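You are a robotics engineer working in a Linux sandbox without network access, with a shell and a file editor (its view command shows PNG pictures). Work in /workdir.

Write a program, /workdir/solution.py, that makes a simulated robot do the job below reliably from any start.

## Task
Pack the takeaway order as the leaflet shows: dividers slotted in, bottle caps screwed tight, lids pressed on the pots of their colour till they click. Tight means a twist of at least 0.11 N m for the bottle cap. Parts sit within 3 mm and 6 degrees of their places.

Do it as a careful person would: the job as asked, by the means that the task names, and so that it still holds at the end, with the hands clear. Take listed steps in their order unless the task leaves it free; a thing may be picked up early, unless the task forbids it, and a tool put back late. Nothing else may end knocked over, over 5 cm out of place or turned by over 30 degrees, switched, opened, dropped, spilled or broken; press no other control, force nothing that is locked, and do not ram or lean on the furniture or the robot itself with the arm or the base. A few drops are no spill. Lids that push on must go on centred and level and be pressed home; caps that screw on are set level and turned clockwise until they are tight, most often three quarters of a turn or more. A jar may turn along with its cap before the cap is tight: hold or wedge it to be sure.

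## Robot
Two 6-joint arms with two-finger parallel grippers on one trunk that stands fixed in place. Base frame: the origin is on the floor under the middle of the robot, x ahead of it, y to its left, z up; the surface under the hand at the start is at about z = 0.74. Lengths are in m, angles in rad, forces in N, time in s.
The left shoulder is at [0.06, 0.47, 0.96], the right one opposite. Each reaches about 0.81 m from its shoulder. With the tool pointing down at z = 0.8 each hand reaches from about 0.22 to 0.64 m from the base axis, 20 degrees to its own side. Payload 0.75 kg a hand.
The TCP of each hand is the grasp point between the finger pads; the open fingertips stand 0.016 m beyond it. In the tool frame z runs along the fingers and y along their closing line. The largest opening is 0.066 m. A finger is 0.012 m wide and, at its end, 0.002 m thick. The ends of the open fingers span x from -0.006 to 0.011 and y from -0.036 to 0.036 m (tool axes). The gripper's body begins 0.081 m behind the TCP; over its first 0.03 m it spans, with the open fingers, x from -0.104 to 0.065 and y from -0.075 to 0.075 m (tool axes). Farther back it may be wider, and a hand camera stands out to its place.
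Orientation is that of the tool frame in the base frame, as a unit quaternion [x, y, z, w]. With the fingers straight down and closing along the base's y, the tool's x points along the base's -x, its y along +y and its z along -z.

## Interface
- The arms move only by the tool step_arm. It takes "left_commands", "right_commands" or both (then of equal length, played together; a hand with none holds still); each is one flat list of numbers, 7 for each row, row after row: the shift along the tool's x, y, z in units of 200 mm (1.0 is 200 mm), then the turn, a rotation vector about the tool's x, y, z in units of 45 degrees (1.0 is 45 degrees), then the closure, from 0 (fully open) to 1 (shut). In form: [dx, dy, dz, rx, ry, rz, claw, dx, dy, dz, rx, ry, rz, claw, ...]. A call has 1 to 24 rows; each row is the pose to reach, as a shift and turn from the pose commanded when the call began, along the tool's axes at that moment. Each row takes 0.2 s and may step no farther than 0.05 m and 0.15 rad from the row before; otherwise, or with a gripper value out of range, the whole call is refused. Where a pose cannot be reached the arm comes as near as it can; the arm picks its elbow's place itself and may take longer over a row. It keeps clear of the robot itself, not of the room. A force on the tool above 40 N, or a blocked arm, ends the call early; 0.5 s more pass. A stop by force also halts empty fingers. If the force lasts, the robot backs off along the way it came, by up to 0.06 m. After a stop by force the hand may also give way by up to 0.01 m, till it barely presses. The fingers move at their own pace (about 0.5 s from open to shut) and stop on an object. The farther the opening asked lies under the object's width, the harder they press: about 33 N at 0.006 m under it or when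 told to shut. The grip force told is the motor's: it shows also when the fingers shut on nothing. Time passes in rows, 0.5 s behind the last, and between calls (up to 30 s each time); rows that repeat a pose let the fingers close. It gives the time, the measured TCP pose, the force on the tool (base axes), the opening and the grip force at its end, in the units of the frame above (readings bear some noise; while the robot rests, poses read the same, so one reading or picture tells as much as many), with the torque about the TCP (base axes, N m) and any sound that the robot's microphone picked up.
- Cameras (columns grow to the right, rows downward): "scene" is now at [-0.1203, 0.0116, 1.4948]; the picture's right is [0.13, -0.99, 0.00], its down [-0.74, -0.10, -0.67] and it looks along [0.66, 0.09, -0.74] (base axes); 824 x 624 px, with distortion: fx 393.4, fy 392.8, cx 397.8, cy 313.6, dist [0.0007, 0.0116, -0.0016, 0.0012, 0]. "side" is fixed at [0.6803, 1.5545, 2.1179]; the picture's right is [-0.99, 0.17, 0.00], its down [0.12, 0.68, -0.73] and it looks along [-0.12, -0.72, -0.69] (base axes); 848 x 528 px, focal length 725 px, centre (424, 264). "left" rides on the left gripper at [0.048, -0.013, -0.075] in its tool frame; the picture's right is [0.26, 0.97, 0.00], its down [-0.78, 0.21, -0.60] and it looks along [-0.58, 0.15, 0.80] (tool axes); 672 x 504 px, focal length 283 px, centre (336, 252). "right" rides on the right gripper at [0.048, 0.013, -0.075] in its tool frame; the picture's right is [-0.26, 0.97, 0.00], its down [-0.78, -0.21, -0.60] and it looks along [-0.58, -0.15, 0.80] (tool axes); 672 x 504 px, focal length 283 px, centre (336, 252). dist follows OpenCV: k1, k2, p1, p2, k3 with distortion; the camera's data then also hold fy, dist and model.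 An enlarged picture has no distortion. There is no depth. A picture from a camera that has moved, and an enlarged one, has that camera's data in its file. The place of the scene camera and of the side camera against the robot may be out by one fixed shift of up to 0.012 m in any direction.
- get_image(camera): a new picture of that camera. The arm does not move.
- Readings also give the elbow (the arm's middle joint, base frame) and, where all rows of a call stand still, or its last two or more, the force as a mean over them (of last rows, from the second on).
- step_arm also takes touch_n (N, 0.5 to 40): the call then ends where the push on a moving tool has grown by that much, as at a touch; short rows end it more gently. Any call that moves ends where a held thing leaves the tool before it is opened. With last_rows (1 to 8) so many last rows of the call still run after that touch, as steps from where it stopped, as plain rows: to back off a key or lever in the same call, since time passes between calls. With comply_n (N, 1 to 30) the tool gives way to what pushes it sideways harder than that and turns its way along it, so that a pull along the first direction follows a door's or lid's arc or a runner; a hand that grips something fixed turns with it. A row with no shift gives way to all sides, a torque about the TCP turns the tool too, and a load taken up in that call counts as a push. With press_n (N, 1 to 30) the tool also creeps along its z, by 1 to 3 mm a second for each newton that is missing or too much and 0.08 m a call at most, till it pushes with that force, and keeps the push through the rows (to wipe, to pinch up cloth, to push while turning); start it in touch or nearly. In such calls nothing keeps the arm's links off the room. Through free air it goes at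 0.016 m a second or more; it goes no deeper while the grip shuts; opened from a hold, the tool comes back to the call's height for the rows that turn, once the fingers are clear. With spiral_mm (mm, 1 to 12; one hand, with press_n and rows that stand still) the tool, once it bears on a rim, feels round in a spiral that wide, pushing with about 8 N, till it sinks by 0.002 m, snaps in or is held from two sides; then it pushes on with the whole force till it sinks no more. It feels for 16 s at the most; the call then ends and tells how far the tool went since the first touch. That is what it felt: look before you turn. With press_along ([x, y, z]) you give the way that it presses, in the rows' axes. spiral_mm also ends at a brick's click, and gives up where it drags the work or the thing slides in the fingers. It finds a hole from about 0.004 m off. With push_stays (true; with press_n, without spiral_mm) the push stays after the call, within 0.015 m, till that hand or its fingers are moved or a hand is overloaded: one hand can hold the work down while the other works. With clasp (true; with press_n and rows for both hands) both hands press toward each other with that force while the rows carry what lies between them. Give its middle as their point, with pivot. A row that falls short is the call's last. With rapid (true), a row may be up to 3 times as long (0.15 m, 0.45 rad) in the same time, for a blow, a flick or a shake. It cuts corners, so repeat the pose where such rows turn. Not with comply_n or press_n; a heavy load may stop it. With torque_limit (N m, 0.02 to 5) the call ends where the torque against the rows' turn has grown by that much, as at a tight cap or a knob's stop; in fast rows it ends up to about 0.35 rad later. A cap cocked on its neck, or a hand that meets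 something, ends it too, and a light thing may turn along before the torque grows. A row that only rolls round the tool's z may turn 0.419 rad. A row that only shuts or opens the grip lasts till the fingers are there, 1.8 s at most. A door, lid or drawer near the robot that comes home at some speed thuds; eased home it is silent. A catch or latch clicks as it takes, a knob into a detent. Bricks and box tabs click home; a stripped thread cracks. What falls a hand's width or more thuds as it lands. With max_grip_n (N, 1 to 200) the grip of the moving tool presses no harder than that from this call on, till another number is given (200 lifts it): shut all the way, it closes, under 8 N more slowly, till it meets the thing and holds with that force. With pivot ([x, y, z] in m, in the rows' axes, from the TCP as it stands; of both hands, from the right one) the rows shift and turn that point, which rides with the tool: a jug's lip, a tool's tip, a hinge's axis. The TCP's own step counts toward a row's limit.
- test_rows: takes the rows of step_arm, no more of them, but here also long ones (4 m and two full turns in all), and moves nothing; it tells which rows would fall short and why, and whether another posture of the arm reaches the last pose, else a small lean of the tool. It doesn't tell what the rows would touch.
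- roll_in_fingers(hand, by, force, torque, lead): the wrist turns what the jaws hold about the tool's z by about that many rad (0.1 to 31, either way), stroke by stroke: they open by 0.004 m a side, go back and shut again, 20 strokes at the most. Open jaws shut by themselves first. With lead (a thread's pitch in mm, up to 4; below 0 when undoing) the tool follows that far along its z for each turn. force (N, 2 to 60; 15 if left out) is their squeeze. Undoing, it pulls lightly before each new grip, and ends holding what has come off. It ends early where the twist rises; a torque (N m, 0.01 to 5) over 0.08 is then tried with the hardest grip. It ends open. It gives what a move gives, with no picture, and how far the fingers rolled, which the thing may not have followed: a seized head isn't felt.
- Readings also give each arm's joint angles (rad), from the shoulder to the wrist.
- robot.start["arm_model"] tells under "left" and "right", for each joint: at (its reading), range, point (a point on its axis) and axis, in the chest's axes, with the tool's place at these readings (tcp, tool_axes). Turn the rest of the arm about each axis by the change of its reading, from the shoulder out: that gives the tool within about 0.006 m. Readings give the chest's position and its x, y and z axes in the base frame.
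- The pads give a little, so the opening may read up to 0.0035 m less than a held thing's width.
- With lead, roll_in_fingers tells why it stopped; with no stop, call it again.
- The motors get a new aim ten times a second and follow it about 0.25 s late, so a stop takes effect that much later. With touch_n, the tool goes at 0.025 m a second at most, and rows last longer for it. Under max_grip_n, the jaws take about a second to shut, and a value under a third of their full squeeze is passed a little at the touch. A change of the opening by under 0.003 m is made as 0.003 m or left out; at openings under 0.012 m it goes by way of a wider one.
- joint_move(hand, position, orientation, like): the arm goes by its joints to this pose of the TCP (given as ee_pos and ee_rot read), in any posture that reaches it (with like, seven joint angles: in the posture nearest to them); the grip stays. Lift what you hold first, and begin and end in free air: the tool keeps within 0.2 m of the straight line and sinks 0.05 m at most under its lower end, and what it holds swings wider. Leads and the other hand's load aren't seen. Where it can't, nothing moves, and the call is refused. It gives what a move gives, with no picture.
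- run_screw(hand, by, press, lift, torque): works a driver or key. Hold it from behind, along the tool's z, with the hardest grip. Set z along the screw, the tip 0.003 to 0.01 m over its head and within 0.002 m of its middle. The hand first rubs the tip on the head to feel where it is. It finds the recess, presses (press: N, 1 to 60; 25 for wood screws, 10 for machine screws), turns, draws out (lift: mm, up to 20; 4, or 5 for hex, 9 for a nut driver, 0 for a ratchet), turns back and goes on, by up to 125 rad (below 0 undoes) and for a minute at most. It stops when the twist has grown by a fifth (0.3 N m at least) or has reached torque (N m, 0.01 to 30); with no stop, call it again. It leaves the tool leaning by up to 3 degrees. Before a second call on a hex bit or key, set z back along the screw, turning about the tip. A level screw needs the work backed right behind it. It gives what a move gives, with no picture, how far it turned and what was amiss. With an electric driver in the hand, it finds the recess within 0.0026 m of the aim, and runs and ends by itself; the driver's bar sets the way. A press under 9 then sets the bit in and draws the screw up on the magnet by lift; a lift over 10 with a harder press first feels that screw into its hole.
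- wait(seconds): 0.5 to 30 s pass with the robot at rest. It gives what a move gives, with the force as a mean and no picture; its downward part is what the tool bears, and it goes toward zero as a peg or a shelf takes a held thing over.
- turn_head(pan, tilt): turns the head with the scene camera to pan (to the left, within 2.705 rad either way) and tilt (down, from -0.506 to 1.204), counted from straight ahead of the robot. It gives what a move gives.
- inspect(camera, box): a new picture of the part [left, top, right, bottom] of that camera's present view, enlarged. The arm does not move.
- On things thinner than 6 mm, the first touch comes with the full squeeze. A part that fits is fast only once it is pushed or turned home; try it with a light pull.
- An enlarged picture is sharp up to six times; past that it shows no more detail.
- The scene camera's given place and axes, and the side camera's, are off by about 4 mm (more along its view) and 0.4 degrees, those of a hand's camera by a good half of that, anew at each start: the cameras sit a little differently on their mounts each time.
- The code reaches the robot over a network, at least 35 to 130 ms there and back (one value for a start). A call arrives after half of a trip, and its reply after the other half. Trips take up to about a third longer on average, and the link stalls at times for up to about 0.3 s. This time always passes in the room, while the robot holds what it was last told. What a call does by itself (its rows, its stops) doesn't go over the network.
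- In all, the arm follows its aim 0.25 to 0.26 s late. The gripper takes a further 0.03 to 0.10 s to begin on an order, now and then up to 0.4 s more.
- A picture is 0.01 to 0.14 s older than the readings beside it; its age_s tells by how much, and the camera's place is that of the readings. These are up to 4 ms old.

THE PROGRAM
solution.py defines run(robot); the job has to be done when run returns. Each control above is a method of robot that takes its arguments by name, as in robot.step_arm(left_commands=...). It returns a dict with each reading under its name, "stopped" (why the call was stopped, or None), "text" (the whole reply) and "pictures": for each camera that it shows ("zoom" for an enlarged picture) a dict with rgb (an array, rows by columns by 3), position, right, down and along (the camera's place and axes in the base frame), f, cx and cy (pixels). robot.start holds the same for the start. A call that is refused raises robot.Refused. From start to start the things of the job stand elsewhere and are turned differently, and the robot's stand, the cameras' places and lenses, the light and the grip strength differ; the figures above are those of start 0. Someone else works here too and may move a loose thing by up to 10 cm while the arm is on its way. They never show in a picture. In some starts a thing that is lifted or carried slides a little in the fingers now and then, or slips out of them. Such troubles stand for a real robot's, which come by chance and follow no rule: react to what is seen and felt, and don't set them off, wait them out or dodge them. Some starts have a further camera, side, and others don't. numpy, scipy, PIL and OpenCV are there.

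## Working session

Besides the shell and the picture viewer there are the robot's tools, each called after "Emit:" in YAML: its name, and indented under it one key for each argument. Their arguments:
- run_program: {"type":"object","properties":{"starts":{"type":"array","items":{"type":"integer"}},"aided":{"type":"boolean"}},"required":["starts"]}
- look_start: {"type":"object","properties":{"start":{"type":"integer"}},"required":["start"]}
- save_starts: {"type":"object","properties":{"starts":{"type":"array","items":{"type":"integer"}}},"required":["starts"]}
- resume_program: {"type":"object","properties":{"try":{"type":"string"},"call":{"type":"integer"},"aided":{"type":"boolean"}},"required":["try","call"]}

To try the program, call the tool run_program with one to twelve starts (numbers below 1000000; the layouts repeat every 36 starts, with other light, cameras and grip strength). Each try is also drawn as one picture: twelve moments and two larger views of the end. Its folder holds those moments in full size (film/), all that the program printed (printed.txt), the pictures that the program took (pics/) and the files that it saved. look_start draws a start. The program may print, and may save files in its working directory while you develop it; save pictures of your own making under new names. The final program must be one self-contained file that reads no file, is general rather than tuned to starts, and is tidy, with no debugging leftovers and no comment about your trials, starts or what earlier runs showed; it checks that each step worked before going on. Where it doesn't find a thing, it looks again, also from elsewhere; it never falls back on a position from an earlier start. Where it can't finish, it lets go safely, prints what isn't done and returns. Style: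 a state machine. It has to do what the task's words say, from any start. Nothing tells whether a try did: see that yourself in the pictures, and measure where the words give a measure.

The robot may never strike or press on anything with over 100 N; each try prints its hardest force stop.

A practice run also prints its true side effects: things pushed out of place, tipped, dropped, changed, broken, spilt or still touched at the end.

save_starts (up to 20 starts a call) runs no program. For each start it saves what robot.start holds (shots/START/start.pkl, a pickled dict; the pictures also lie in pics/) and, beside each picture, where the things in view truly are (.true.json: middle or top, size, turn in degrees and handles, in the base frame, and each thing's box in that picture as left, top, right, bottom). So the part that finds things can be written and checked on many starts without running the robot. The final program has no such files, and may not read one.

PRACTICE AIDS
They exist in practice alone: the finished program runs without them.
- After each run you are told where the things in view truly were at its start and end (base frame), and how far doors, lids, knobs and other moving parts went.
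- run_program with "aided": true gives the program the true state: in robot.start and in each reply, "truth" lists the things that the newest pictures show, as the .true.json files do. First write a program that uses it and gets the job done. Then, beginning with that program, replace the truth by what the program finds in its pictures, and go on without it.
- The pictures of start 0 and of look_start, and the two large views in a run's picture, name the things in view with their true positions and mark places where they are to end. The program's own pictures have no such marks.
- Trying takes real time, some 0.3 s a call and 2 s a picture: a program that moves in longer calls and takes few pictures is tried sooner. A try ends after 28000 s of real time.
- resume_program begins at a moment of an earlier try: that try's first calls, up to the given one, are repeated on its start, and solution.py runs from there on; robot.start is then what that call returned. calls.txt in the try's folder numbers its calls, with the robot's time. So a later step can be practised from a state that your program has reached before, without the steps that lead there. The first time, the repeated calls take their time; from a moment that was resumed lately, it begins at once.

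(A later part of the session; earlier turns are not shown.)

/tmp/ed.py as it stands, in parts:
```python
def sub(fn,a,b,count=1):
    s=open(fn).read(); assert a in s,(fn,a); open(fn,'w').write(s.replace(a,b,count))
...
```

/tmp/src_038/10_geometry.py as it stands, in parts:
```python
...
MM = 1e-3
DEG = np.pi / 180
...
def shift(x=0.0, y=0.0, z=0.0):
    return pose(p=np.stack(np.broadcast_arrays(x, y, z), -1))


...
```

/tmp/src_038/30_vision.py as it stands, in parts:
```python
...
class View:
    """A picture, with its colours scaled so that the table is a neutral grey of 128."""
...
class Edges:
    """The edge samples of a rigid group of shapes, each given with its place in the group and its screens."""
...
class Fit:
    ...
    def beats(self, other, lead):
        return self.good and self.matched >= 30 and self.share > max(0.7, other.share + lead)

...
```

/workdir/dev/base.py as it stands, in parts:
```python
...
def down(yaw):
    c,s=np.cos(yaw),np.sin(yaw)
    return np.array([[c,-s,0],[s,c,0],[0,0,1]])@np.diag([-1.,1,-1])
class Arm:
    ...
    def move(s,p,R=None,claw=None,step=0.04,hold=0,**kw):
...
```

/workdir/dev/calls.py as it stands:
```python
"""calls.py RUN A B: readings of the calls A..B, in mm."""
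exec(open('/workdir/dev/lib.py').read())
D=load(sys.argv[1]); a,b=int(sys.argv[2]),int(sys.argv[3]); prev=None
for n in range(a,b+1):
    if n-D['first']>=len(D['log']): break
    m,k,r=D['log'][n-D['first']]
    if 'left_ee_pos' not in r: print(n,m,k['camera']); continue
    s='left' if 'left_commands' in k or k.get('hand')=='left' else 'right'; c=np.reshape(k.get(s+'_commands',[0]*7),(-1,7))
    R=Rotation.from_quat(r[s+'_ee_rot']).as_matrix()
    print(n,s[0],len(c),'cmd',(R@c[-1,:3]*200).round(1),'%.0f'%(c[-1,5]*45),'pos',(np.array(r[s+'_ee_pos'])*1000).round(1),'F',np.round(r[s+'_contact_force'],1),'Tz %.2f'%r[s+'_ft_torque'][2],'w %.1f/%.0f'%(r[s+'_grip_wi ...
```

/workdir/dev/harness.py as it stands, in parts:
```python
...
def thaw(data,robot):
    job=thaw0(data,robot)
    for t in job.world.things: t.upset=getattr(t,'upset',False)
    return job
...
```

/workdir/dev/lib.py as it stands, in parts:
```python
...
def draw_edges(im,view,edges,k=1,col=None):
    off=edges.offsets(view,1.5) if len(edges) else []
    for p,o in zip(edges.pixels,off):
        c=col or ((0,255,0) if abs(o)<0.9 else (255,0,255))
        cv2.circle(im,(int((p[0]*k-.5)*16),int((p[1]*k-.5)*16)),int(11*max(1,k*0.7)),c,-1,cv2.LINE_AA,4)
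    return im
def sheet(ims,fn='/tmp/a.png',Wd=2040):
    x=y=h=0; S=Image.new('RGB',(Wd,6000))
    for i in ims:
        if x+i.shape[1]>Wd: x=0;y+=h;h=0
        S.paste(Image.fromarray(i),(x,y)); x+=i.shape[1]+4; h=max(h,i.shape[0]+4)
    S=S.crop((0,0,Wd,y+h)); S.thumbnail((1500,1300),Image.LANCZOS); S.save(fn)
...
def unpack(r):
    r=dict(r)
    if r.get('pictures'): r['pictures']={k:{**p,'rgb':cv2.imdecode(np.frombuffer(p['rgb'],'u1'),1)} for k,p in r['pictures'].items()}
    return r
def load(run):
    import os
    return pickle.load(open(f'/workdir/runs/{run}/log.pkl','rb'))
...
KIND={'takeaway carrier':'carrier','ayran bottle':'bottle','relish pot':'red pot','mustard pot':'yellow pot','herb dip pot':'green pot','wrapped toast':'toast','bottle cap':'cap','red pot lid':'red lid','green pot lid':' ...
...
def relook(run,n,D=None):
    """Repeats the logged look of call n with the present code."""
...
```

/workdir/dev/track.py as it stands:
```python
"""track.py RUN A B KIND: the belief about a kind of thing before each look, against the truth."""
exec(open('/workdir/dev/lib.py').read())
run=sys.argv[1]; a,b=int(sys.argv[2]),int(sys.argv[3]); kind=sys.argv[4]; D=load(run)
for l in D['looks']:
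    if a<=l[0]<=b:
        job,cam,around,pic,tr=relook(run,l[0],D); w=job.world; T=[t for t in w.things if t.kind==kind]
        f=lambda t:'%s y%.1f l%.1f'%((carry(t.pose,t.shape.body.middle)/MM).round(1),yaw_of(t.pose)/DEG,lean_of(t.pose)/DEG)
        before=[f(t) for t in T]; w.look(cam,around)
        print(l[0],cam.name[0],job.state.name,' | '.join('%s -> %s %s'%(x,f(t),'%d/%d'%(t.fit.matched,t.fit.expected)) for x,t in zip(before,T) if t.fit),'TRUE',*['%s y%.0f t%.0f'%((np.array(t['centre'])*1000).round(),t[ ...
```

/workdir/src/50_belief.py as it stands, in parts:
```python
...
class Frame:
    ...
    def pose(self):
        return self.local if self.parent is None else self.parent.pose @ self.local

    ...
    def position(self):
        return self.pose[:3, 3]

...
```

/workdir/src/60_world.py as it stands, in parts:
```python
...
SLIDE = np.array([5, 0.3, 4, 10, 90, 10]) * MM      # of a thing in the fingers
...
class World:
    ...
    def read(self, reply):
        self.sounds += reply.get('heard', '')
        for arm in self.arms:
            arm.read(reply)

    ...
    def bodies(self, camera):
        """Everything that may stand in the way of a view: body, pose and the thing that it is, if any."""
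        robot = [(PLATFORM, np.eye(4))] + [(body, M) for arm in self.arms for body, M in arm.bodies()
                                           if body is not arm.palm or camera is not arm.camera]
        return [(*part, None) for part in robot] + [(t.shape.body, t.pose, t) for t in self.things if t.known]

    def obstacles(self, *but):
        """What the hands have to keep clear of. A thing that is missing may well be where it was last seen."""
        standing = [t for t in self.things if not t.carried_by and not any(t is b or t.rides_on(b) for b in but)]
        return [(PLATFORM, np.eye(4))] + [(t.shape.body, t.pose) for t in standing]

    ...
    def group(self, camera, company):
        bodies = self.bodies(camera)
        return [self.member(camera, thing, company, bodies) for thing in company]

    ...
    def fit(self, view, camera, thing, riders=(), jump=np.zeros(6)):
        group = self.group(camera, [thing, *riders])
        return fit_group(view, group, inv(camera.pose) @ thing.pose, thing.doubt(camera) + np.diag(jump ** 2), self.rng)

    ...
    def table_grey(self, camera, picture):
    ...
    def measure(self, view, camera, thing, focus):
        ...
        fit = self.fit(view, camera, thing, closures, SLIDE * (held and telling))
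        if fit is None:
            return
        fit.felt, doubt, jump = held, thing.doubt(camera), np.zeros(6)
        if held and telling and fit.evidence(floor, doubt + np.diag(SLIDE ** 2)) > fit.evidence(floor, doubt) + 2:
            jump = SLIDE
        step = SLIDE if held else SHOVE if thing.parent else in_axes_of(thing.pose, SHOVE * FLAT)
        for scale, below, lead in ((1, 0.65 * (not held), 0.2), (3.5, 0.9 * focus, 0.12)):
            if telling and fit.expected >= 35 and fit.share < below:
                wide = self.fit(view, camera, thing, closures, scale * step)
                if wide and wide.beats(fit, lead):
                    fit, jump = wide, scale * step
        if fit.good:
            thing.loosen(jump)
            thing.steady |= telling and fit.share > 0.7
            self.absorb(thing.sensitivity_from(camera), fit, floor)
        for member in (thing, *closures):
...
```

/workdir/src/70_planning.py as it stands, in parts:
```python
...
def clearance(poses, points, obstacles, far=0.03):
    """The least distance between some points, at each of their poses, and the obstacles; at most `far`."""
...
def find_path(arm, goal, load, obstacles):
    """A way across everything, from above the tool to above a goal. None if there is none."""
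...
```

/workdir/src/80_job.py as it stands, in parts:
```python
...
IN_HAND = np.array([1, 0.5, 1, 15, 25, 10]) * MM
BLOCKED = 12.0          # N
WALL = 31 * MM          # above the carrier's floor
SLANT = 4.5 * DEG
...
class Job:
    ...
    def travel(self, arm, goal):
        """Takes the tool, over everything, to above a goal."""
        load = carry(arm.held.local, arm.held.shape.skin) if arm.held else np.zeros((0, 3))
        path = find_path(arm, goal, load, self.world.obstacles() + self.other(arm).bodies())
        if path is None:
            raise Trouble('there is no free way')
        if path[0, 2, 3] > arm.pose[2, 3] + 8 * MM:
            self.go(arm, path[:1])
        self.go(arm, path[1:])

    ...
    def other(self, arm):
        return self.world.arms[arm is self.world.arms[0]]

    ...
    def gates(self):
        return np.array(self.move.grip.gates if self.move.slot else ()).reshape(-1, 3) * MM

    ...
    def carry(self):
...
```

Emit:
run_program:
  starts: [32,34]
  aided: true

```text
start 32: the program ran to its end; ended at 244 s after 201 calls; force stops 0; side effects: none; picture: runs/040_start32/film.png
truly, at the start (base frame, m): takeaway carrier middle [0.518, 0.126, 0.757], turned 172.0 degrees; long divider middle [0.368, -0.129, 0.766], turned -98.0 degrees; short divider middle [0.288, -0.118, 0.766], turned -98.0 degrees; short divider middle [0.328, -0.124, 0.766], turned -98.0 degrees; ayran bottle middle [0.475, 0.39, 0.8], turned 7.0 degrees; ayran bottle middle [0.753, 0.41, 0.8], turned 153.0 degrees; ayran bottle middle [0.569, 0.275, 0.8], turned -6.0 degrees; relish pot middle [0.355, -0.299, 0.766], turned 69.0 degrees; mustard pot middle [0.521, -0.116, 0.766], turned -178.0 degrees; herb dip pot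 middle [0.673, -0.231, 0.766], turned 148.0 degrees; wrapped toast middle [0.347, 0.507, 0.78], turned 100.0 degrees; wrapped toast middle [0.397, 0.33, 0.78], turned -88.0 degrees; bottle cap middle [0.635, 0.358, 0.747], turned 144.0 degrees; bottle cap middle [0.46, 0.485, 0.747], turned -148.0 degrees; bottle cap middle [0.67, 0.565, 0.747], turned -38.0 degrees; red pot lid middle [0.648, -0.056, 0.745], turned 8.0 degrees
truly, at the end (base frame, m): takeaway carrier middle [0.492, 0.125, 0.757], turned -170.0 degrees; long divider middle [0.491, 0.125, 0.762], turned 10.0 degrees; short divider middle [0.524, 0.13, 0.762], turned -80.0 degrees; short divider middle [0.46, 0.119, 0.762], turned -80.0 degrees; ayran bottle middle [0.475, 0.39, 0.8], turned 7.0 degrees; ayran bottle middle [0.753, 0.41, 0.8], turned 153.0 degrees; ayran bottle middle [0.569, 0.275, 0.8], turned -6.0 degrees; relish pot middle [0.355, -0.299, 0.766], turned 69.0 degrees; mustard pot middle [0.521, -0.116, 0.766], turned -178.0 degrees; herb dip pot middle [0.673, -0.231, 0.766], turned 148.0 degrees; wrapped toast middle [0.606, 0.146, 0.783], turned 100.0 degrees; wrapped toast middle [0.376, 0.104, 0.783], turned -80.0 degrees; bottle cap middle [0.635, 0.358, 0.747], turned 144.0 degrees; bottle cap middle [0.46, 0.485, 0.747], turned -148.0 degrees; bottle cap middle [0.67, 0.565, 0.747], turned -38.0 degrees; red pot lid middle [0.648, -0.056, 0.745], turned 8.0 degrees
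true lr1.0 sr0.6 sr0.4 tt1.4 tt1.0
calls 201 clock 242.9 done 5

start 34: the program ran to its end; ended at 285 s after 253 calls; force stops 0; side effects: none; picture: runs/040_start34/film.png
truly, at the start (base frame, m): takeaway carrier middle [0.385, 0.15, 0.757], turned -90.0 degrees; long divider middle [0.287, -0.118, 0.766], turned -89.0 degrees; short divider middle [0.207, -0.119, 0.766], turned -89.0 degrees; short divider middle [0.247, -0.119, 0.766], turned -89.0 degrees; ayran bottle middle [0.524, 0.159, 0.8], turned -15.0 degrees; ayran bottle middle [0.345, 0.499, 0.8], turned 48.0 degrees; ayran bottle middle [0.364, 0.593, 0.8], turned 117.0 degrees; relish pot middle [0.36, -0.087, 0.766], turned 42.0 degrees; mustard pot middle [0.51, 0.247, 0.766], turned -25.0 degrees; herb dip pot middle [0.537, 0.038, 0.766], turned -157.0 degrees; wrapped toast middle [0.224, 0.374, 0.78], turned 90.0 degrees; wrapped toast middle [0.594, 0.482, 0.78], turned -42.0 degrees; bottle cap middle [0.254, 0.071, 0.747], turned -28.0 degrees; bottle cap middle [0.324, 0.352, 0.747], turned -22.0 degrees; bottle cap middle [0.241, 0.507, 0.747], turned 46.0 degrees; red pot lid middle [0.552, -0.213, 0.745], turned -109.0 degrees
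truly, at the end (base frame, m): takeaway carrier middle [0.377, 0.149, 0.757], turned -91.0 degrees; long divider middle [0.377, 0.149, 0.762], turned -91.0 degrees; short divider middle [0.377, 0.182, 0.762], turned -1.0 degrees; short divider middle [0.377, 0.117, 0.762], turned -1.0 degrees; ayran bottle middle [0.487, 0.087, 0.767], turned -27.0 degrees; ayran bottle middle [0.345, 0.499, 0.8], turned 48.0 degrees; ayran bottle middle [0.364, 0.593, 0.8], turned 117.0 degrees; relish pot middle [0.36, -0.087, 0.766], turned 42.0 degrees; mustard pot middle [0.51, 0.247, 0.766], turned -25.0 degrees; herb dip pot middle [0.537, 0.038, 0.766], turned -157.0 degrees; wrapped toast middle [0.379, 0.266, 0.783], turned 179.0 degrees; wrapped toast middle [0.375, 0.033, 0.783], turned -1.0 degrees; bottle cap middle [0.254, 0.071, 0.747], turned -28.0 degrees; bottle cap middle [0.324, 0.352, 0.747], turned -22.0 degrees; bottle cap middle [0.241, 0.507, 0.747], turned 46.0 degrees; red pot lid middle [0.552, -0.213, 0.745], turned -109.0 degrees
true lr0.0 sr0.8 sr0.8 tt1.0 tt0.0
calls 253 clock 283.9 done 5
```

```bash
cd /workdir && export OMP_NUM_THREADS=1 OPENBLAS_NUM_THREADS=1 && cat runs/040_start34/notes.txt | cut -c1-140; cat dev/moved.py; python3 dev/moved.py 040_start34
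```

```text
   9   10.9 SURVEY
   9   10.9 ARRANGE
   9   10.9 CHOOSE
  12   10.9 REVIEW
  12   10.9 CHOOSE long divider BRING left span 0 cost 1.5 lean 15 off -16 
  17   33.5 APPROACH long divider  fit 94/113
  23   38.6 GRIP long divider open 1.8 inhand [-1.5  0.  -0.5 -0.1  0.3  0.2] fit 40/42
  32   45.5 CARRY long divider err [-1.9 -0.6 41.   0.1  0.1 -0.2] fit 34/42
  41   53.7 SET long divider err [ 2.8  2.4  7.2  0.5 -0.4 -0.1] fit 34/42
  46   56.0 BACK_OUT long divider err [-1.4  1.  42.6  0.3  4.5 -0.8] fit 29/42
  46   56.0 CHOOSE long divider BRING left span 0 cost 0.4 lean 20 off -15 
  55   60.8 CARRY long divider err [-1.8 -0.5 41.2 -0.1 -0.1  0. ] fit 34/42
  62   68.0 SET long divider err [ 0.9  0.3  0.   0.1 -0.1 -0.2] fit 34/42
  64   70.2 RELEASE long divider  fit 34/42
  65   70.2 CHECK long divider err [-0.  -0.   0.2 -0.1 -0.1  0. ] fit 98/107
  65   70.2 CHOOSE
  70   77.0 REVIEW
  70   77.0 CHOOSE short divider BRING left span 0 cost 1.3 lean 8 off -22 
  75   88.2 APPROACH short divider  fit 109/114
  81   93.4 GRIP short divider open 2.1 inhand [ 0.5  0.1  2.6  0.2 -0.   0.2] fit 51/52
  94  103.5 CARRY short divider err [-0.3  2.3 44.9  0.4  0.2  0.2] fit 40/45
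 103  109.7 SLANT_IN short divider err [ 0.3 -0.8 21.2 -0.1 -0.1  0.7] fit 37/42
 107  114.8 SET short divider err [0.2 1.1 0.7 0.2 0.  0. ] fit 37/42
 109  117.0 RELEASE short divider  fit 37/42
 110  117.0 CHECK short divider err [0.1 0.3 0.3 0.1 0.3 0.1] fit 82/90
 110  117.0 CHOOSE rack DRAG right span 0 cost 7.7 lean 9 off 45 RELAY
 116  133.2 APPROACH rack  fit 77/81
 120  137.8 GRIP rack open 9.6 inhand [ 165.9 -354.6 -665.1  170.8   -1.6    0.3] fit 66/69
 121  139.1 DRAG rack open 9.6 fit 66/69
 123  141.5 RELEASE rack  fit 66/69
 124  141.5 CHECK rack err [-2.5  2.1 -0.1 -0.1  0.  -0.1] fit 73/78
 124  141.5 CHOOSE short divider BRING left span 0 cost 1.3 lean 15 off -22 
 130  157.2 APPROACH short divider  fit 102/112
 136  161.7 GRIP short divider open 2.1 inhand [-0.1 -0.3 -0.3 -0.5  0.2 -0.2] fit 52/52
 145  169.7 CARRY short divider err [-0.4  0.2 50.1 -0.  -0.2  0. ] fit 40/44
 157  178.6 SLANT_IN short divider err [ 0.5  2.7 21.2  0.2 -0.2 -0.3] fit 38/42
 160  183.5 SET short divider err [ 0.2 -1.5  0.1 -0.2 -0.1 -0. ] fit 38/42
 162  185.9 RELEASE short divider  fit 38/42
 163  185.9 CHECK short divider err [-0.2 -0.1 -0.3  0.1  0.4  0.1] fit 73/79
 163  185.9 CHOOSE
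 167  191.9 REVIEW
 167  191.9 CHOOSE toast BRING left span 0 cost 0.5 lean 0 off 0 
 169  198.0 APPROACH toast  fit 112/122
 176  206.2 GRIP toast open 27.3 inhand [ 3.8  0.   2.3  0.  -1.   0. ] fit 85/115
 181  213.0 CARRY toast err [-1.1  2.1 38.6  0.8  0.4  0.4] fit 61/104
 181  213.0 CHOOSE toast BRING left span 0 cost 0.3 lean 1 off -3 
 190  224.1 CARRY toast err [-0.9 -1.  51.7 -0.  -0.2 -0.3] fit 58/112
 196  230.7 SET toast err [-0.1  0.1  0.7 -0.1  0.1 -0.1] fit 58/112
 198  233.0 RELEASE toast  fit 58/112
 199  233.0 CHECK toast err [-1.5  0.8  0.3  0.3  0.8 -0.3] fit 119/130
 199  233.0 CHOOSE toast BRING left span 0 cost 8.1 lean 0 off 24 
 203  240.3 APPROACH toast  fit 78/87
 214  250.9 GRIP toast open 27.6 inhand [ 4.  -0.  -6.7 -0.2 -0.1  0.1] fit 70/81
 223  259.0 CARRY toast err [ 2.  -0.9 49.   0.1 -0.1  0.4] fit 45/65
 231  267.7 SET toast err [-0.3 -0.4 -0.2  0.3 -0.2  0.2] fit 45/65
 233  270.0 RELEASE toast  fit 45/65
 234  270.0 CHECK toast err [-3.1 -0.8  0.2  0.4  0.3  0.3] fit 90/90
 234  270.0 CHOOSE toast NUDGE left span 0 cost 0.1 lean 0 off 0 
 238  273.2 APPROACH toast  fit 107/115
 243  278.1 GRIP toast open 28.1 inhand [ 4.   0.   1.8 -0.3 -0.6 -0. ] fit 73/88
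 247  281.5 SET toast err [-0.4  0.4  1.3  0.   0.3 -0.1] fit 73/88
 249  283.9 RELEASE toast  fit 73/88
 250  283.9 CHECK toast err [-1.7  0.3  0.2  0.4  0.8 -0. ] fit 108/115
"""moved.py RUN...: things that someone moved (truth jumps while the hand is on its way)."""
import sys,pickle,numpy as np
S=np.array([[.06,.47,.96],[.06,-.47,.96]]); far=lambda c:np.linalg.norm(S-c,axis=1).min()
for run in sys.argv[1:]:
    try: D=pickle.load(open(f'/workdir/runs/{run}/log.pkl','rb'))
    except Exception as e: continue
    if 'truth' not in D['log'][0][2] and D['first']==0: continue
    notes=D.get('notes',[])
    for j,l in enumerate(notes):
        if 'TROUBLE' in l and j+1<len(notes) and 'APPROACH' in notes[j+1]:
            n=int(l.split()[0])-D['first']; kind=' '.join(notes[j+1].split()[3:5]).replace(' fit','')
            def grab(idx):
                T={}
                for i in idx:
                    if 0<=i<len(D['log']):
                        for t in D['log'][i][2].get('truth') or []: T[t['name'],tuple(t['centre'])]=t
                return T
            before=grab(range(0,n-4)); after=grab(range(n-1,n+14))
            for (name,c),t in after.items():
                if c[2]>0.81: continue
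                old=[np.array(k[1]) for k in before if k[0]==name and k not in after and abs(k[1][2]-c[2])<.003]
                if old and min(np.linalg.norm(np.array(k[1])-c) for k in before if k[0]==name)>0.012:
                    o=min(old,key=lambda o:np.linalg.norm(o-c)); d=np.array(c)-o
                    if np.linalg.norm(d)<.12: print(run,n,kind,'|',name,o[:2],'->',c[:2],'by %.0f dir %.0f far %.3f -> %.3f'%(np.linalg.norm(d)*1e3,np.degrees(np.arctan2(d[1],d[0])),far(o),far(np.array(c))))
```

View /workdir/runs/040_start34/film.png

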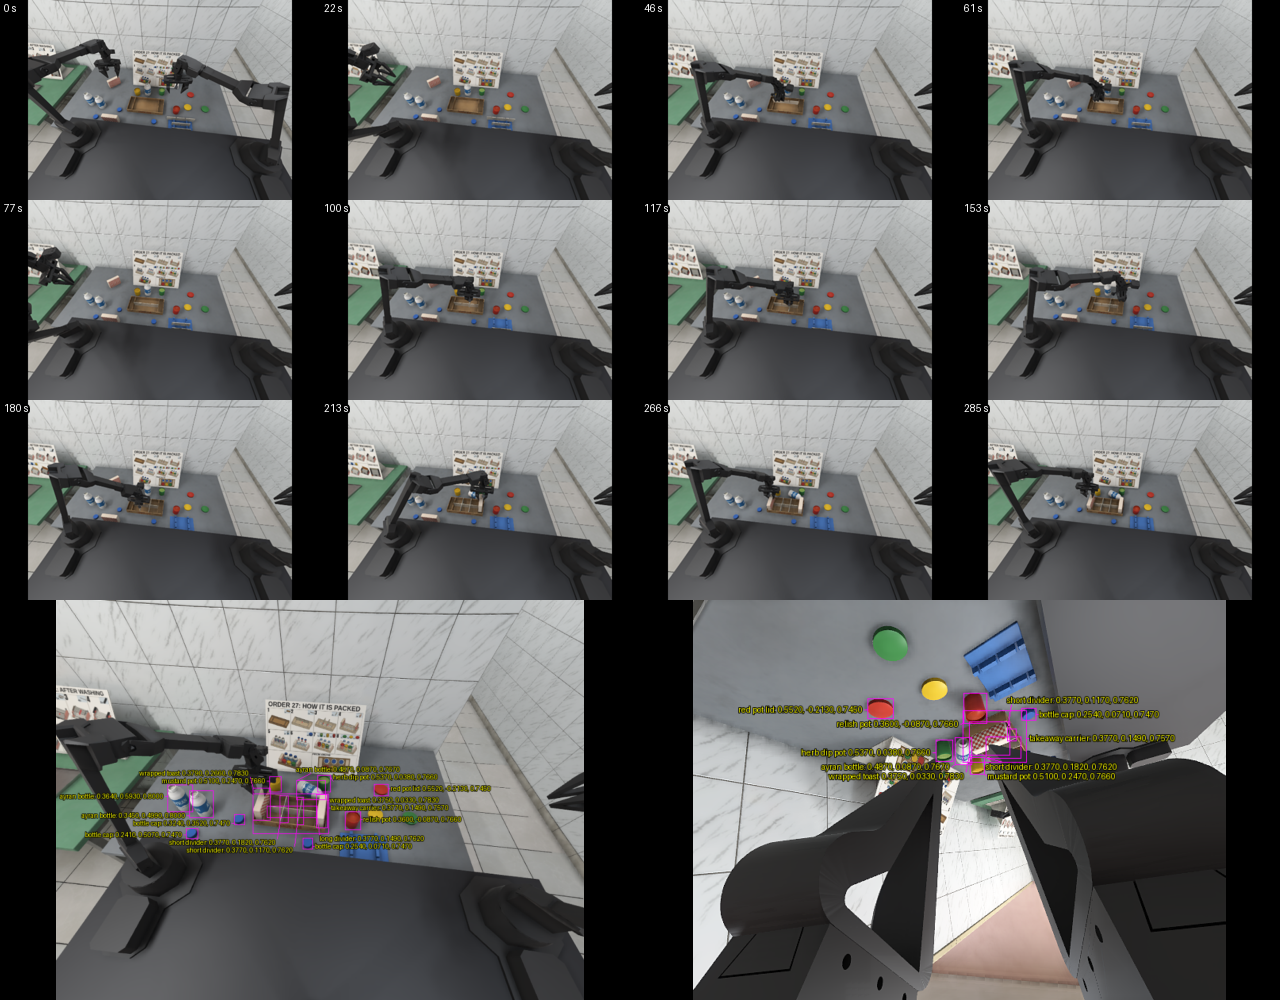

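```bash
cd /workdir && export OMP_NUM_THREADS=1 OPENBLAS_NUM_THREADS=1 && python3 dev/calls.py 040_start34 168 190 | cut -c1-200; python3 dev/track.py 040_start34 168 190 toast | cut -c1-330; cat > /tmp/p.py <<'E'
exec(open('/workdir/dev/lib.py').read())
D=load('040_start34')
for i in range(166,192):
    tr=D['log'][i][2].get('truth')
    if tr and D['log'][i][0]!='step_arm': print(i,[(t['centre'],t['tilt']) for t in tr if 'bottle' in t['name'] and 'cap' not in t['name'] and t['centre'][1]<.3])
m=[m for m in D['marks'] if m[0]==176 and m[1]=='CARRY'][0]; job=thaw(m[2],None); w=job.world; mv=job.move; arm=mv.arm; thing=mv.thing
hover = shift(z=job.gates()[:, 0].max(initial=0) + 10 * MM)
load_ = carry(arm.held.local, arm.held.shape.skin)
path=find_path(arm,hover @ mv.target @ inv(thing.local),load_,w.obstacles()+job.other(arm).bodies())
b=[t for t in w.things if t.kind=='bottle' and t.position[1]<.3][0]; print(b.position)
for P in path: print((P[:3,3]/MM).round(),'low %.0f'%(carry(P,load_)[:,2].min()/MM),'clear %.0f'%(clearance(P[None],load_,[(b.shape.body,b.pose)],.1)[0]/MM))
E
python3 /tmp/p.py
```

```text
168 l 20 cmd [ 252.3  227.6 -264. ] -19 pos [597.5 482.3 857.3] F [-18.4  -0.7  -0.2] Tz 0.01 w 53.0/0   
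169 get_image left
170 l 2 cmd [ -1.5  -5.3 -17.2] -1 pos [598.  478.7 842. ] F [ 6.3 -0.5  2.7] Tz -0.02 w 53.0/0   
171 get_image left
172 l 6 cmd [ -0.3  -0.4 -34.6] 0 pos [598.7 477.2 809.5] F [ 1.9 -0.5  4. ] Tz -0.02 w 53.0/0   
173 l 1 cmd [-2.6  2.   0.1] 1 pos [596.7 478.6 807.8] F [3.1 0.5 3.2] Tz 0.08 w 53.0/0   
174 l 1 cmd [-0. -0. -0.] 0 pos [594.  478.7 805.9] F [-4.1  0.7  3.7] Tz -0.04 w 27.8/6  {'max_grip_n': 5} 
175 l 3 cmd [ 5.5  0.4 47. ] -0 pos [596.  478.8 835.8] F [11.8  0.  -6. ] Tz -0.01 w 27.3/6   
176 get_image left
177 l 24 cmd [ 126.9 -473.5   66.9] -41 pos [387.6  37.2 887.1] F [ 1.4 -3.   3.1] Tz 0.01 w 27.6/7   
178 l 3 cmd [-13.4 -12.4  -9.6] -1 pos [374.7  26.3 876.2] F [-0.5  0.8  3.2] Tz -0.06 w 27.6/7   
179 inspect scene
180 inspect right
181 get_image left
182 l 3 cmd [ 1.2 -2.  57.3] -0 pos [373.8  26.3 909.9] F [ 1.4 -2.1 -9.5] Tz 0.04 w 27.6/7   
183 l 2 cmd [2.6 2.  0.9] 1 pos [375.1  25.3 914.9] F [ 16.  -22.5  -0.9] Tz 0.00 w 27.6/8   
184 inspect scene
185 inspect right
186 get_image left
187 l 2 cmd [ -1.6   2.  -45.5] 0 pos [373.6  24.9 889.2] F [ 0.5 -1.8  4.3] Tz -0.01 w 27.6/7   
188 inspect scene
189 inspect right
190 get_image left
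169 l APPROACH [596.3 484.2 780. ] y-43.1 l0.2 -> [596.  483.1 780.1] y-42.7 l0.3 112/122 TRUE [224. 374. 780.] y90 t0 [594. 482. 780.] y-42 t0
171 l GRIP [596.  483.1 780.1] y-42.7 l0.3 -> [595.9 483.1 780.1] y-42.7 l0.3 97/109 TRUE [224. 374. 780.] y90 t0 [594. 482. 780.] y-42 t0
176 l GRIP [596.5 481.3 810. ] y-43.0 l0.4 -> [596.5 481.3 810. ] y-43.0 l0.4 85/115 TRUE [224. 374. 780.] y90 t0 [594. 480. 782.] y-42 t1
179 s CARRY [375.9  31.4 849.2] y-1.1 l0.5 -> [375.8  31.5 821.3] y-0.7 l3.6 88/109 TRUE [224. 374. 780.] y90 t0 [375.  34. 822.] y-1 t1
180 r CARRY [375.8  31.5 821.3] y-0.7 l3.6 -> [375.6  31.5 821.6] y-0.7 l1.0 84/86 | [225.4 371.6 780.2] y-90.2 l0.1 -> [225.4 371.6 780.1] y-90.2 l0.1 23/35 TRUE [224. 374. 780.] y90 t0 [374.  34. 821.] y-1 t1
181 l CARRY [375.6  31.5 821.6] y-0.7 l1.0 -> [375.5  31.5 821.4] y-0.7 l0.9 61/104 TRUE [224. 374. 780.] y90 t0 [374.  34. 820.] y-1 t1
184 s CARRY [376.2  29.4 860.1] y-1.2 l0.1 -> [376.3  29.5 860.1] y-1.4 l0.4 81/102 TRUE [224. 374. 780.] y90 t0 [375.  32. 860.] y-1 t0
185 r CARRY [376.3  29.5 860.1] y-1.4 l0.4 -> [376.5  29.6 860.4] y-1.3 l0.3 62/71 | [225.4 371.6 780.1] y-90.2 l0.1 -> [225.4 375.  780.2] y-88.9 l0.1 43/51 TRUE [224. 374. 780.] y90 t0 [375.  32. 861.] y-1 t0
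186 l CARRY [376.5  29.6 860.4] y-1.3 l0.3 -> [376.6  29.4 860.7] y-1.4 l0.3 54/101 TRUE [224. 374. 780.] y90 t0 [375.  32. 861.] y-1 t0
188 s CARRY [375.2  28.9 835. ] y-1.4 l0.2 -> [375.1  29.  834.9] y-1.4 l0.1 91/107 TRUE [224. 374. 780.] y90 t0 [374.  31. 834.] y-1 t0
189 r CARRY [375.1  29.  834.9] y-1.4 l0.1 -> [375.4  29.2 834.7] y-1.4 l0.2 73/79 | [225.4 374.9 780.2] y-88.9 l0.1 -> [225.4 375.5 780.2] y-88.9 l0.1 25/29 TRUE [224. 374. 780.] y90 t0 [374.  31. 834.] y-1 t0
190 l CARRY [375.4  29.2 834.7] y-1.4 l0.2 -> [375.4  29.3 834.6] y-1.3 l0.2 58/112 TRUE [224. 374. 780.] y90 t0 [374.  31. 834.] y-1 t0
166 [([0.524, 0.159, 0.8], 0)]
167 [([0.524, 0.159, 0.8], 0)]
169 [([0.524, 0.159, 0.8], 0)]
171 [([0.524, 0.159, 0.8], 0)]
176 [([0.524, 0.159, 0.8], 0)]
179 [([0.487, 0.087, 0.767], 90)]
180 [([0.487, 0.087, 0.767], 90)]
181 [([0.487, 0.087, 0.767], 90)]
184 [([0.487, 0.087, 0.767], 90)]
185 [([0.487, 0.087, 0.767], 90)]
186 [([0.487, 0.087, 0.767], 90)]
188 [([0.487, 0.087, 0.767], 90)]
189 [([0.487, 0.087, 0.767], 90)]
190 [([0.487, 0.087, 0.767], 90)]
[0.5261 0.1586 0.7399]
[597. 481. 836.] low 770 clear 100
[597. 466. 861.] low 795 clear 100
[597. 451. 886.] low 820 clear 100
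[597. 436. 911.] low 845 clear 100
[596. 422. 936.] low 870 clear 100
[594. 407. 937.] low 871 clear 100
[592. 392. 939.] low 873 clear 100
[590. 378. 940.] low 874 clear 100
[588. 363. 942.] low 876 clear 100
[585. 348. 943.] low 877 clear 100
[581. 334. 944.] low 879 clear 100
[577. 320. 946.] low 880 clear 100
[573. 305. 947.] low 881 clear 100
[569. 291. 949.] low 883 clear 100
[564. 277. 950.] low 884 clear 93
[558. 263. 952.] low 886 clear 79
[552. 250. 953.] low 887 clear 64
[546. 236. 954.] low 889 clear 49
[540. 223. 956.] low 890 clear 39
[533. 209. 956.] low 890 clear 30
[526. 196. 956.] low 890 clear 30
[518. 184. 956.] low 890 clear 30
[510. 171. 956.] low 890 clear 30
[502. 159. 956.] low 890 clear 30
[493. 146. 956.] low 890 clear 30
[484. 134. 956.] low 890 clear 30
[475. 123. 956.] low 890 clear 30
[465. 111. 956.] low 890 clear 32
[455. 100. 951.] low 885 clear 42
[445.  89. 946.] low 880 clear 55
[434.  79. 941.] low 875 clear 68
[423.  68. 936.] low 870 clear 82
[412.  58. 921.] low 855 clear 89
[401.  48. 906.] low 840 clear 100
[389.  39. 891.] low 826 clear 100
[377.  30. 877.] low 811 clear 100
```

```bash
cd /workdir && export OMP_NUM_THREADS=1 OPENBLAS_NUM_THREADS=1 && cat > /tmp/p.py <<'E'
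exec(open('/workdir/dev/lib.py').read())
D=load('040_start34'); ims=[]
job,cam,around,pic,tr=relook('040_start34',176,D); w=job.world; t=job.move.thing
v=View(pic,w.table_grey(cam,pic)); 
for dz in (0,-28):
    keep=t.local.copy(); t.local=t.local@shift(z=dz*MM)
    for sc in (0,1,3.5):
        f=w.fit(v,cam,t,(),sc*SLIDE); print(dz,sc,f.matched,f.expected,'%.1f'%f.surprise,(f.twist/np.repeat([MM,DEG],3)).round(1))
    ims.append(draw_edges(pic['rgb'].copy(),v,Edges(v,w.group(cam,[t]),inv(cam.pose)@t.pose))); t.local=keep
for n in (171,181,204): ims.append(unpack(D['log'][n][2])['pictures']['left']['rgb'] if D['log'][n][2].get('pictures') else ims[0])
sheet(ims[:4],Wd=1360)
print(D['log'][175][2]['text'][-900:])
E
python3 /tmp/p.py; cat dev/slides.py | head -30
```

```text
0 0 30 100 1.4 [-0.2  0.2 -0.4 -0.7  0.4  0.3]
0 1 89 112 45.4 [  0.6  -0.1 -27.8  -0.1  -0.8  -0.1]
0 3.5 87 112 4.1 [  0.8  -0.3 -28.1  -0.3  -0.9  -0.2]
-28 0 87 112 0.8 [ 0.6 -0.   0.  -0.1 -0.8 -0.1]
-28 1 86 117 0.1 [ 0.8 -0.  -0.2 -0.1 -0.9 -0.2]
-28 3.5 80 117 0.2 [ 2.1 -0.3 -0.9 -0.4 -2.1 -0.6]
clock: 206.2
left_ee_pos: [0.596, 0.4788, 0.8358]
left_ee_rot: [0.405, 0.914, 0.032, -0.009]
left_contact_force: [11.8, 0.0, -6.0]
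left_ft_torque: [0.06, 0.23, -0.01]
left_grip_width: 0.0273
left_grip_force: 6.4
left_joint angles: [0.009, 0.766, 0.0, 1.143, -0.072, 1.225, -0.803]
left_elbow: [0.3109, 0.4679, 1.1349]
right_ee_pos: [0.2467, -0.4722, 1.1014]
right_ee_rot: [-0.515, 0.787, 0.221, 0.26]
right_contact_force: [1.3, -0.3, -0.2]
right_ft_torque: [-0.02, 0.05, -0.02]
right_grip_width: 0.0237
right_grip_force: 0.1
right_joint angles: [-0.695, -0.543, 0.0, 2.089, 0.658, 1.848, -1.751]
right_elbow: [-0.02, -0.403, 1.248]
left joints allow a turn about the tool's z of: [2.269, -3.84]
chest position: [0.0001, 0.0001, 0.9599]
chest axes: [[1.0, 0.0, 0.0], [0.0, 1.0, 0.0], [0.0, 0.0, 1.0]]
head pan, tilt: [0.124, 0.904]
"""slides.py RUN...: in-hand changes between looks."""
exec(open('/workdir/dev/lib.py').read())
for run in sys.argv[1:]:
    D=load(run); last=None
    for n,data in sorted([(l[0]-1,l[-1]) for l in D['looks']]+[(m[0],m[2]) for m in D['marks']],key=lambda x:x[0]):
        j=thaw(data,None); a=[a for a in j.world.arms if a.held]
        if not a: last=None; continue
        a=a[0]; key=(a.name,j.world.things.index(a.held))
        if last and last[0]==key:
            d=to_twist(inv(last[1])@a.held.local)/np.repeat([MM,DEG],3)
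            if norm(d[:3])>2.2 or norm(d[3:])>2: print(run,n,j.state.name,a.held.kind,d.round(1))
        last=key,a.held.local
```

View /tmp/a.png

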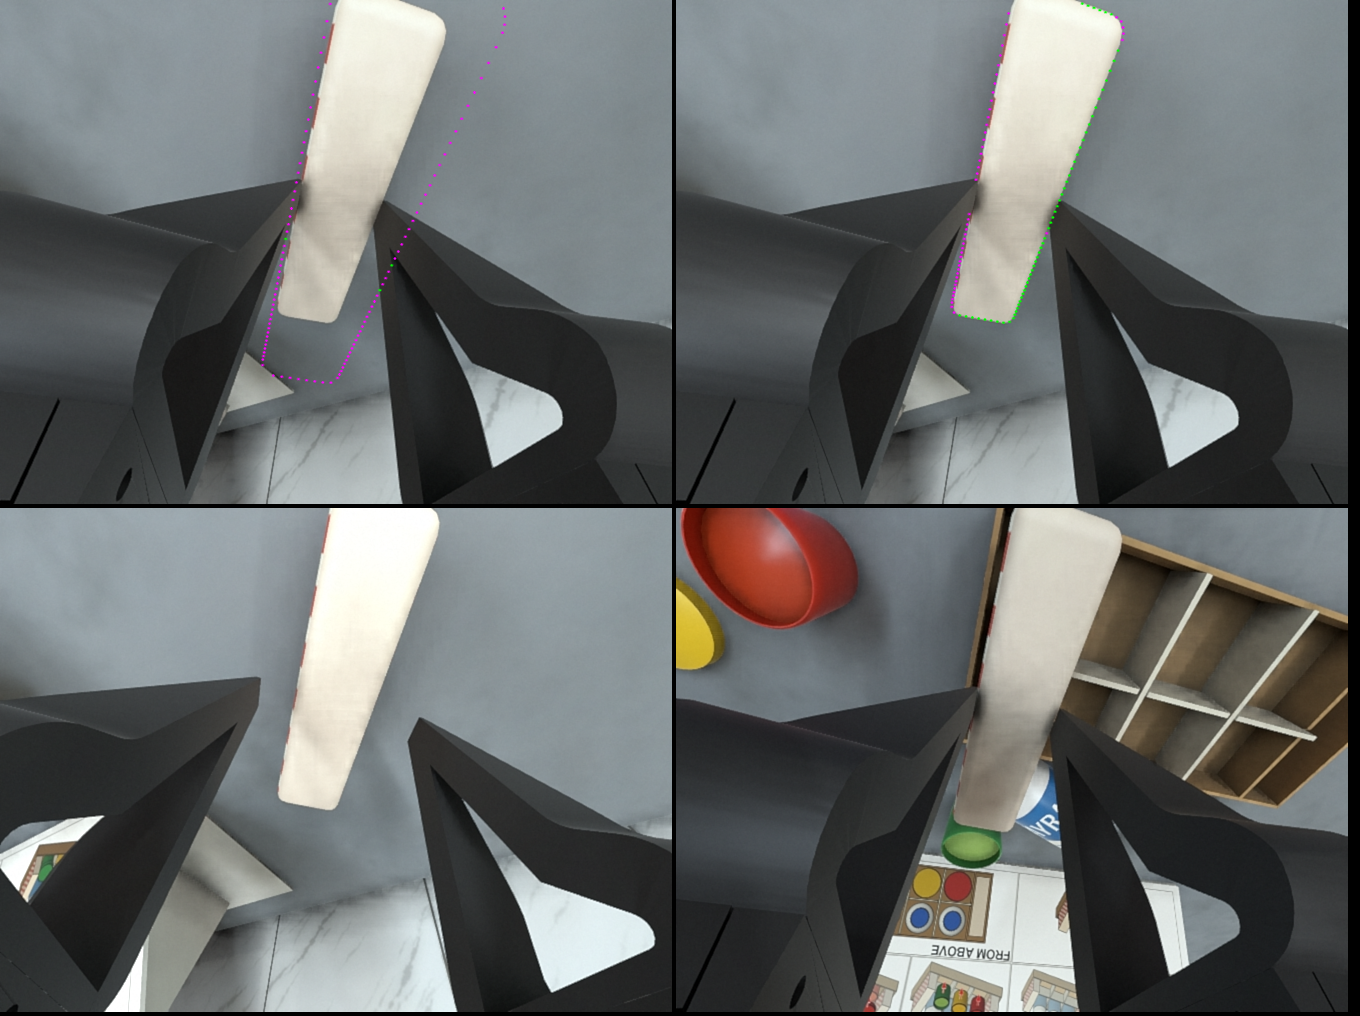

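```bash
cd /workdir && export OMP_NUM_THREADS=1 OPENBLAS_NUM_THREADS=1 && python3 - <<'E'
exec(open('/tmp/ed.py').read())
J='src/80_job.py'
sub('src/30_vision.py',"self.share > max(0.7, other.share + lead)","self.share > max(0.7, other.good * other.share + lead)")
sub('src/60_world.py',"if telling and fit.expected >= 35 and fit.share < below:","if telling and fit.expected >= 35 and fit.good * fit.share < below:")
sub(J,'''        """Takes the tool, over everything, to above a goal."""
        load = carry(arm.held.local, arm.held.shape.skin) if arm.held else np.zeros((0, 3))
''','''        """Takes the tool, over everything, to above a goal, with room for what it holds to slide down."""
        load = carry(arm.held.local, arm.held.shape.skin) if arm.held else np.zeros((0, 3))
        load = np.concatenate([load, load - SAG * arm.pose[2, :3]])
''')
sub(J,'''BLOCKED = 12.0          # N
''','''SAG = 20 * MM           # by how much a held thing may slide unseen
BLOCKED = 12.0          # N
''')
E
grep -H "left the tool\|left the fingers" runs/*/printed.txt | sed 's/; the commanded.*//; s/runs\///; s/\/printed.txt//' | cut -c1-120; cat dev/losses.py
```

```text
022_start12:grip: stopped in row 3 (left hand): the held thing left the tool
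022_start8:grip: stopped in row 3 (left hand): the held thing left the tool
022_start8:survey: the toast has left the fingers
022_start8:grip: stopped in row 3 (left hand): the held thing left the tool
022_start8:survey: the toast has left the fingers
022_start8:grip: stopped in row 3 (left hand): the held thing left the tool
022_start8:survey: the toast has left the fingers
022_start8:grip: stopped in row 3 (left hand): the held thing left the tool
023_start8:tip: stopped in row 9 (left hand): the held thing left the tool
023_start8:tip: stopped in row 7 (left hand): the held thing left the tool
026_start41:carry: stopped in row 7 (right hand): the held thing left the tool
026_start42:grip: stopped in row 3 (right hand): the held thing left the tool
026_start50:carry: stopped in row 6 (right hand): the held thing left the tool
027_start73:carry: stopped in row 7 (left hand): the held thing left the tool
027_start73:carry: stopped in row 24 (right hand): the held thing left the tool
027_start76:grip: stopped in row 3 (right hand): the held thing left the tool
027_start89:grip: stopped in row 3 (right hand): the held thing left the tool
028_start123:carry: stopped in row 5 (right hand): the held thing left the tool
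028_start18:carry: stopped in row 13 (left hand): the held thing left the tool
028_start19:carry: stopped in row 2 (right hand): the held thing left the tool
028_start25:grip: stopped in row 3 (right hand): the held thing left the tool
035_start28:grip: stopped in row 3 (right hand): the held thing left the tool
035_start28:carry: stopped in row 10 (right hand): the held thing left the tool
038_start33:carry: stopped in row 1 (right hand): the held thing left the tool
"""Looks at which things were lost (outside SURVEY's deliberate loss of the carrier)."""
exec(open('/workdir/dev/lib.py').read())
for run in sys.argv[1:]:
    D=load(run); prev=None
    items=[(l[0],l[1],l[4]) for l in D['looks']]
    for n,cam,data in items:
        job=thaw(data,None); k={i:t.found for i,t in enumerate(job.world.things)}
        if prev:
            lost=[job.world.things[i].kind for i in k if prev[2][i] and not k[i]]
            if lost and not (job.state is State.SURVEY and prev[3]!='SURVEY' and lost==['carrier']): print(run,'look',prev[0],prev[1],prev[3],'lost',lost,'| next',n,job.state.name)
        prev=n,cam,k,job.state.name
```

```bash
cd /workdir && export OMP_NUM_THREADS=1 OPENBLAS_NUM_THREADS=1 && cat > dev/slips.py <<'E'
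"""slips.py RUN...: what slipped out, how high it was, and how it lay afterwards."""
exec(open('/workdir/dev/lib.py').read())
for run in sys.argv[1:]:
    D=load(run); L=D['log']
    for i,(m,k,r) in enumerate(L):
        if 'left the tool' in (r.get('stopped') or ''):
            n=i+D['first']; mk=[m for m in D['marks'] if m[0]<n][-1]; job=thaw(mk[2],None); t=job.move.thing; a=job.move.arm
            g=[j for j in range(i) if 'max_grip_n' in L[j][1]][-1]; p=np.array(r[a.name+'_ee_pos']); p0=np.array(L[g][2][a.name+'_ee_pos'])
            T={}
            for j in range(i,min(i+25,len(L))):
                for x in L[j][2].get('truth') or []:
                    if KIND.get(x['name'],x['name'])==t.kind and norm(np.array(x['centre'][:2])-p[:2])<.2: T[tuple(x['centre'])]=x['tilt']
            print(run,n,mk[1],t.kind,'since grip %.1fs'%(r['clock']-L[g][2]['clock']),'moved',((p-p0)/MM).round(),'at',(p/MM).round(),list(T.items())[:3])
E
python3 dev/slips.py 022_start12 026_start41 026_start42 026_start50 027_start73 027_start76 027_start89 028_start123 028_start18 028_start19 028_start25 2>&1 | cut -c1-250; ls runs/*/log.pkl | wc -l
```

```text
022_start12 134 GRIP toast since grip 2.6s moved [ 1.  2. 34.] at [320. 533. 842.] [((0.319, 0.537, 0.78), 0), ((0.319, 0.537, 0.813), 1), ((0.318, 0.537, 0.813), 0)]
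026_start41 580 CARRY green pot since grip 4.0s moved [ 24.  37. 105.] at [ 367. -357.  896.] [((0.348, -0.364, 0.766), 0), ((0.35, -0.364, 0.799), 0)]
026_start42 931 GRIP red pot since grip 2.7s moved [-1.  2. 33.] at [ 419. -343.  826.] [((0.415, -0.341, 0.766), 0), ((0.416, -0.339, 0.766), 0), ((0.415, -0.341, 0.797), 0)]
026_start50 601 CARRY yellow pot since grip 5.0s moved [-29.  28. 117.] at [543. -59. 910.] [((0.554, -0.09, 0.766), 0), ((0.554, -0.088, 0.766), 0), ((0.553, -0.089, 0.79), 1)]
027_start73 243 CARRY toast since grip 4.5s moved [-17. -57. 113.] at [526. 327. 920.] [((0.532, 0.381, 0.78), 0), ((0.531, 0.381, 0.78), 0), ((0.529, 0.38, 0.807), 0)]
027_start73 947 CARRY yellow lid since grip 16.2s moved [-176.  405.   62.] at [390. 117. 823.] []
027_start76 755 GRIP red pot since grip 2.2s moved [ 1. -0. 34.] at [ 638. -403.  828.] [((0.637, -0.416, 0.766), 0), ((0.636, -0.415, 0.766), 0), ((0.636, -0.415, 0.792), 0)]
027_start76 756 RECOVER red pot since grip 2.8s moved [ 0. -0. 34.] at [ 637. -403.  828.] [((0.637, -0.416, 0.766), 0), ((0.636, -0.415, 0.766), 0), ((0.636, -0.415, 0.792), 0)]
027_start89 778 GRIP red pot since grip 1.8s moved [-2. -0. 27.] at [ 648. -375.  818.] [((0.653, -0.375, 0.766), 0), ((0.652, -0.375, 0.793), 0), ((0.652, -0.376, 0.793), 0)]
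028_start123 1000 CARRY yellow pot since grip 3.8s moved [-26.  38.  99.] at [ 540. -183.  896.] [((0.548, -0.202, 0.766), 0), ((0.549, -0.202, 0.766), 0), ((0.548, -0.202, 0.793), 1)]
028_start18 225 CARRY bottle since grip 5.8s moved [ 167. -117.  104.] at [436.  59. 921.] [((0.557, 0.211, 0.8), 0)]
028_start19 629 CARRY red pot since grip 3.5s moved [-2. -1. 29.] at [591. -68. 827.] [((0.599, -0.079, 0.766), 0), ((0.6, -0.079, 0.766), 0), ((0.599, -0.082, 0.79), 1)]
028_start25 613 GRIP green pot since grip 1.9s moved [-1. -1. 26.] at [ 659. -109.  820.] [((0.662, -0.097, 0.766), 0), ((0.662, -0.098, 0.766), 0), ((0.66, -0.099, 0.788), 1)]
102
```

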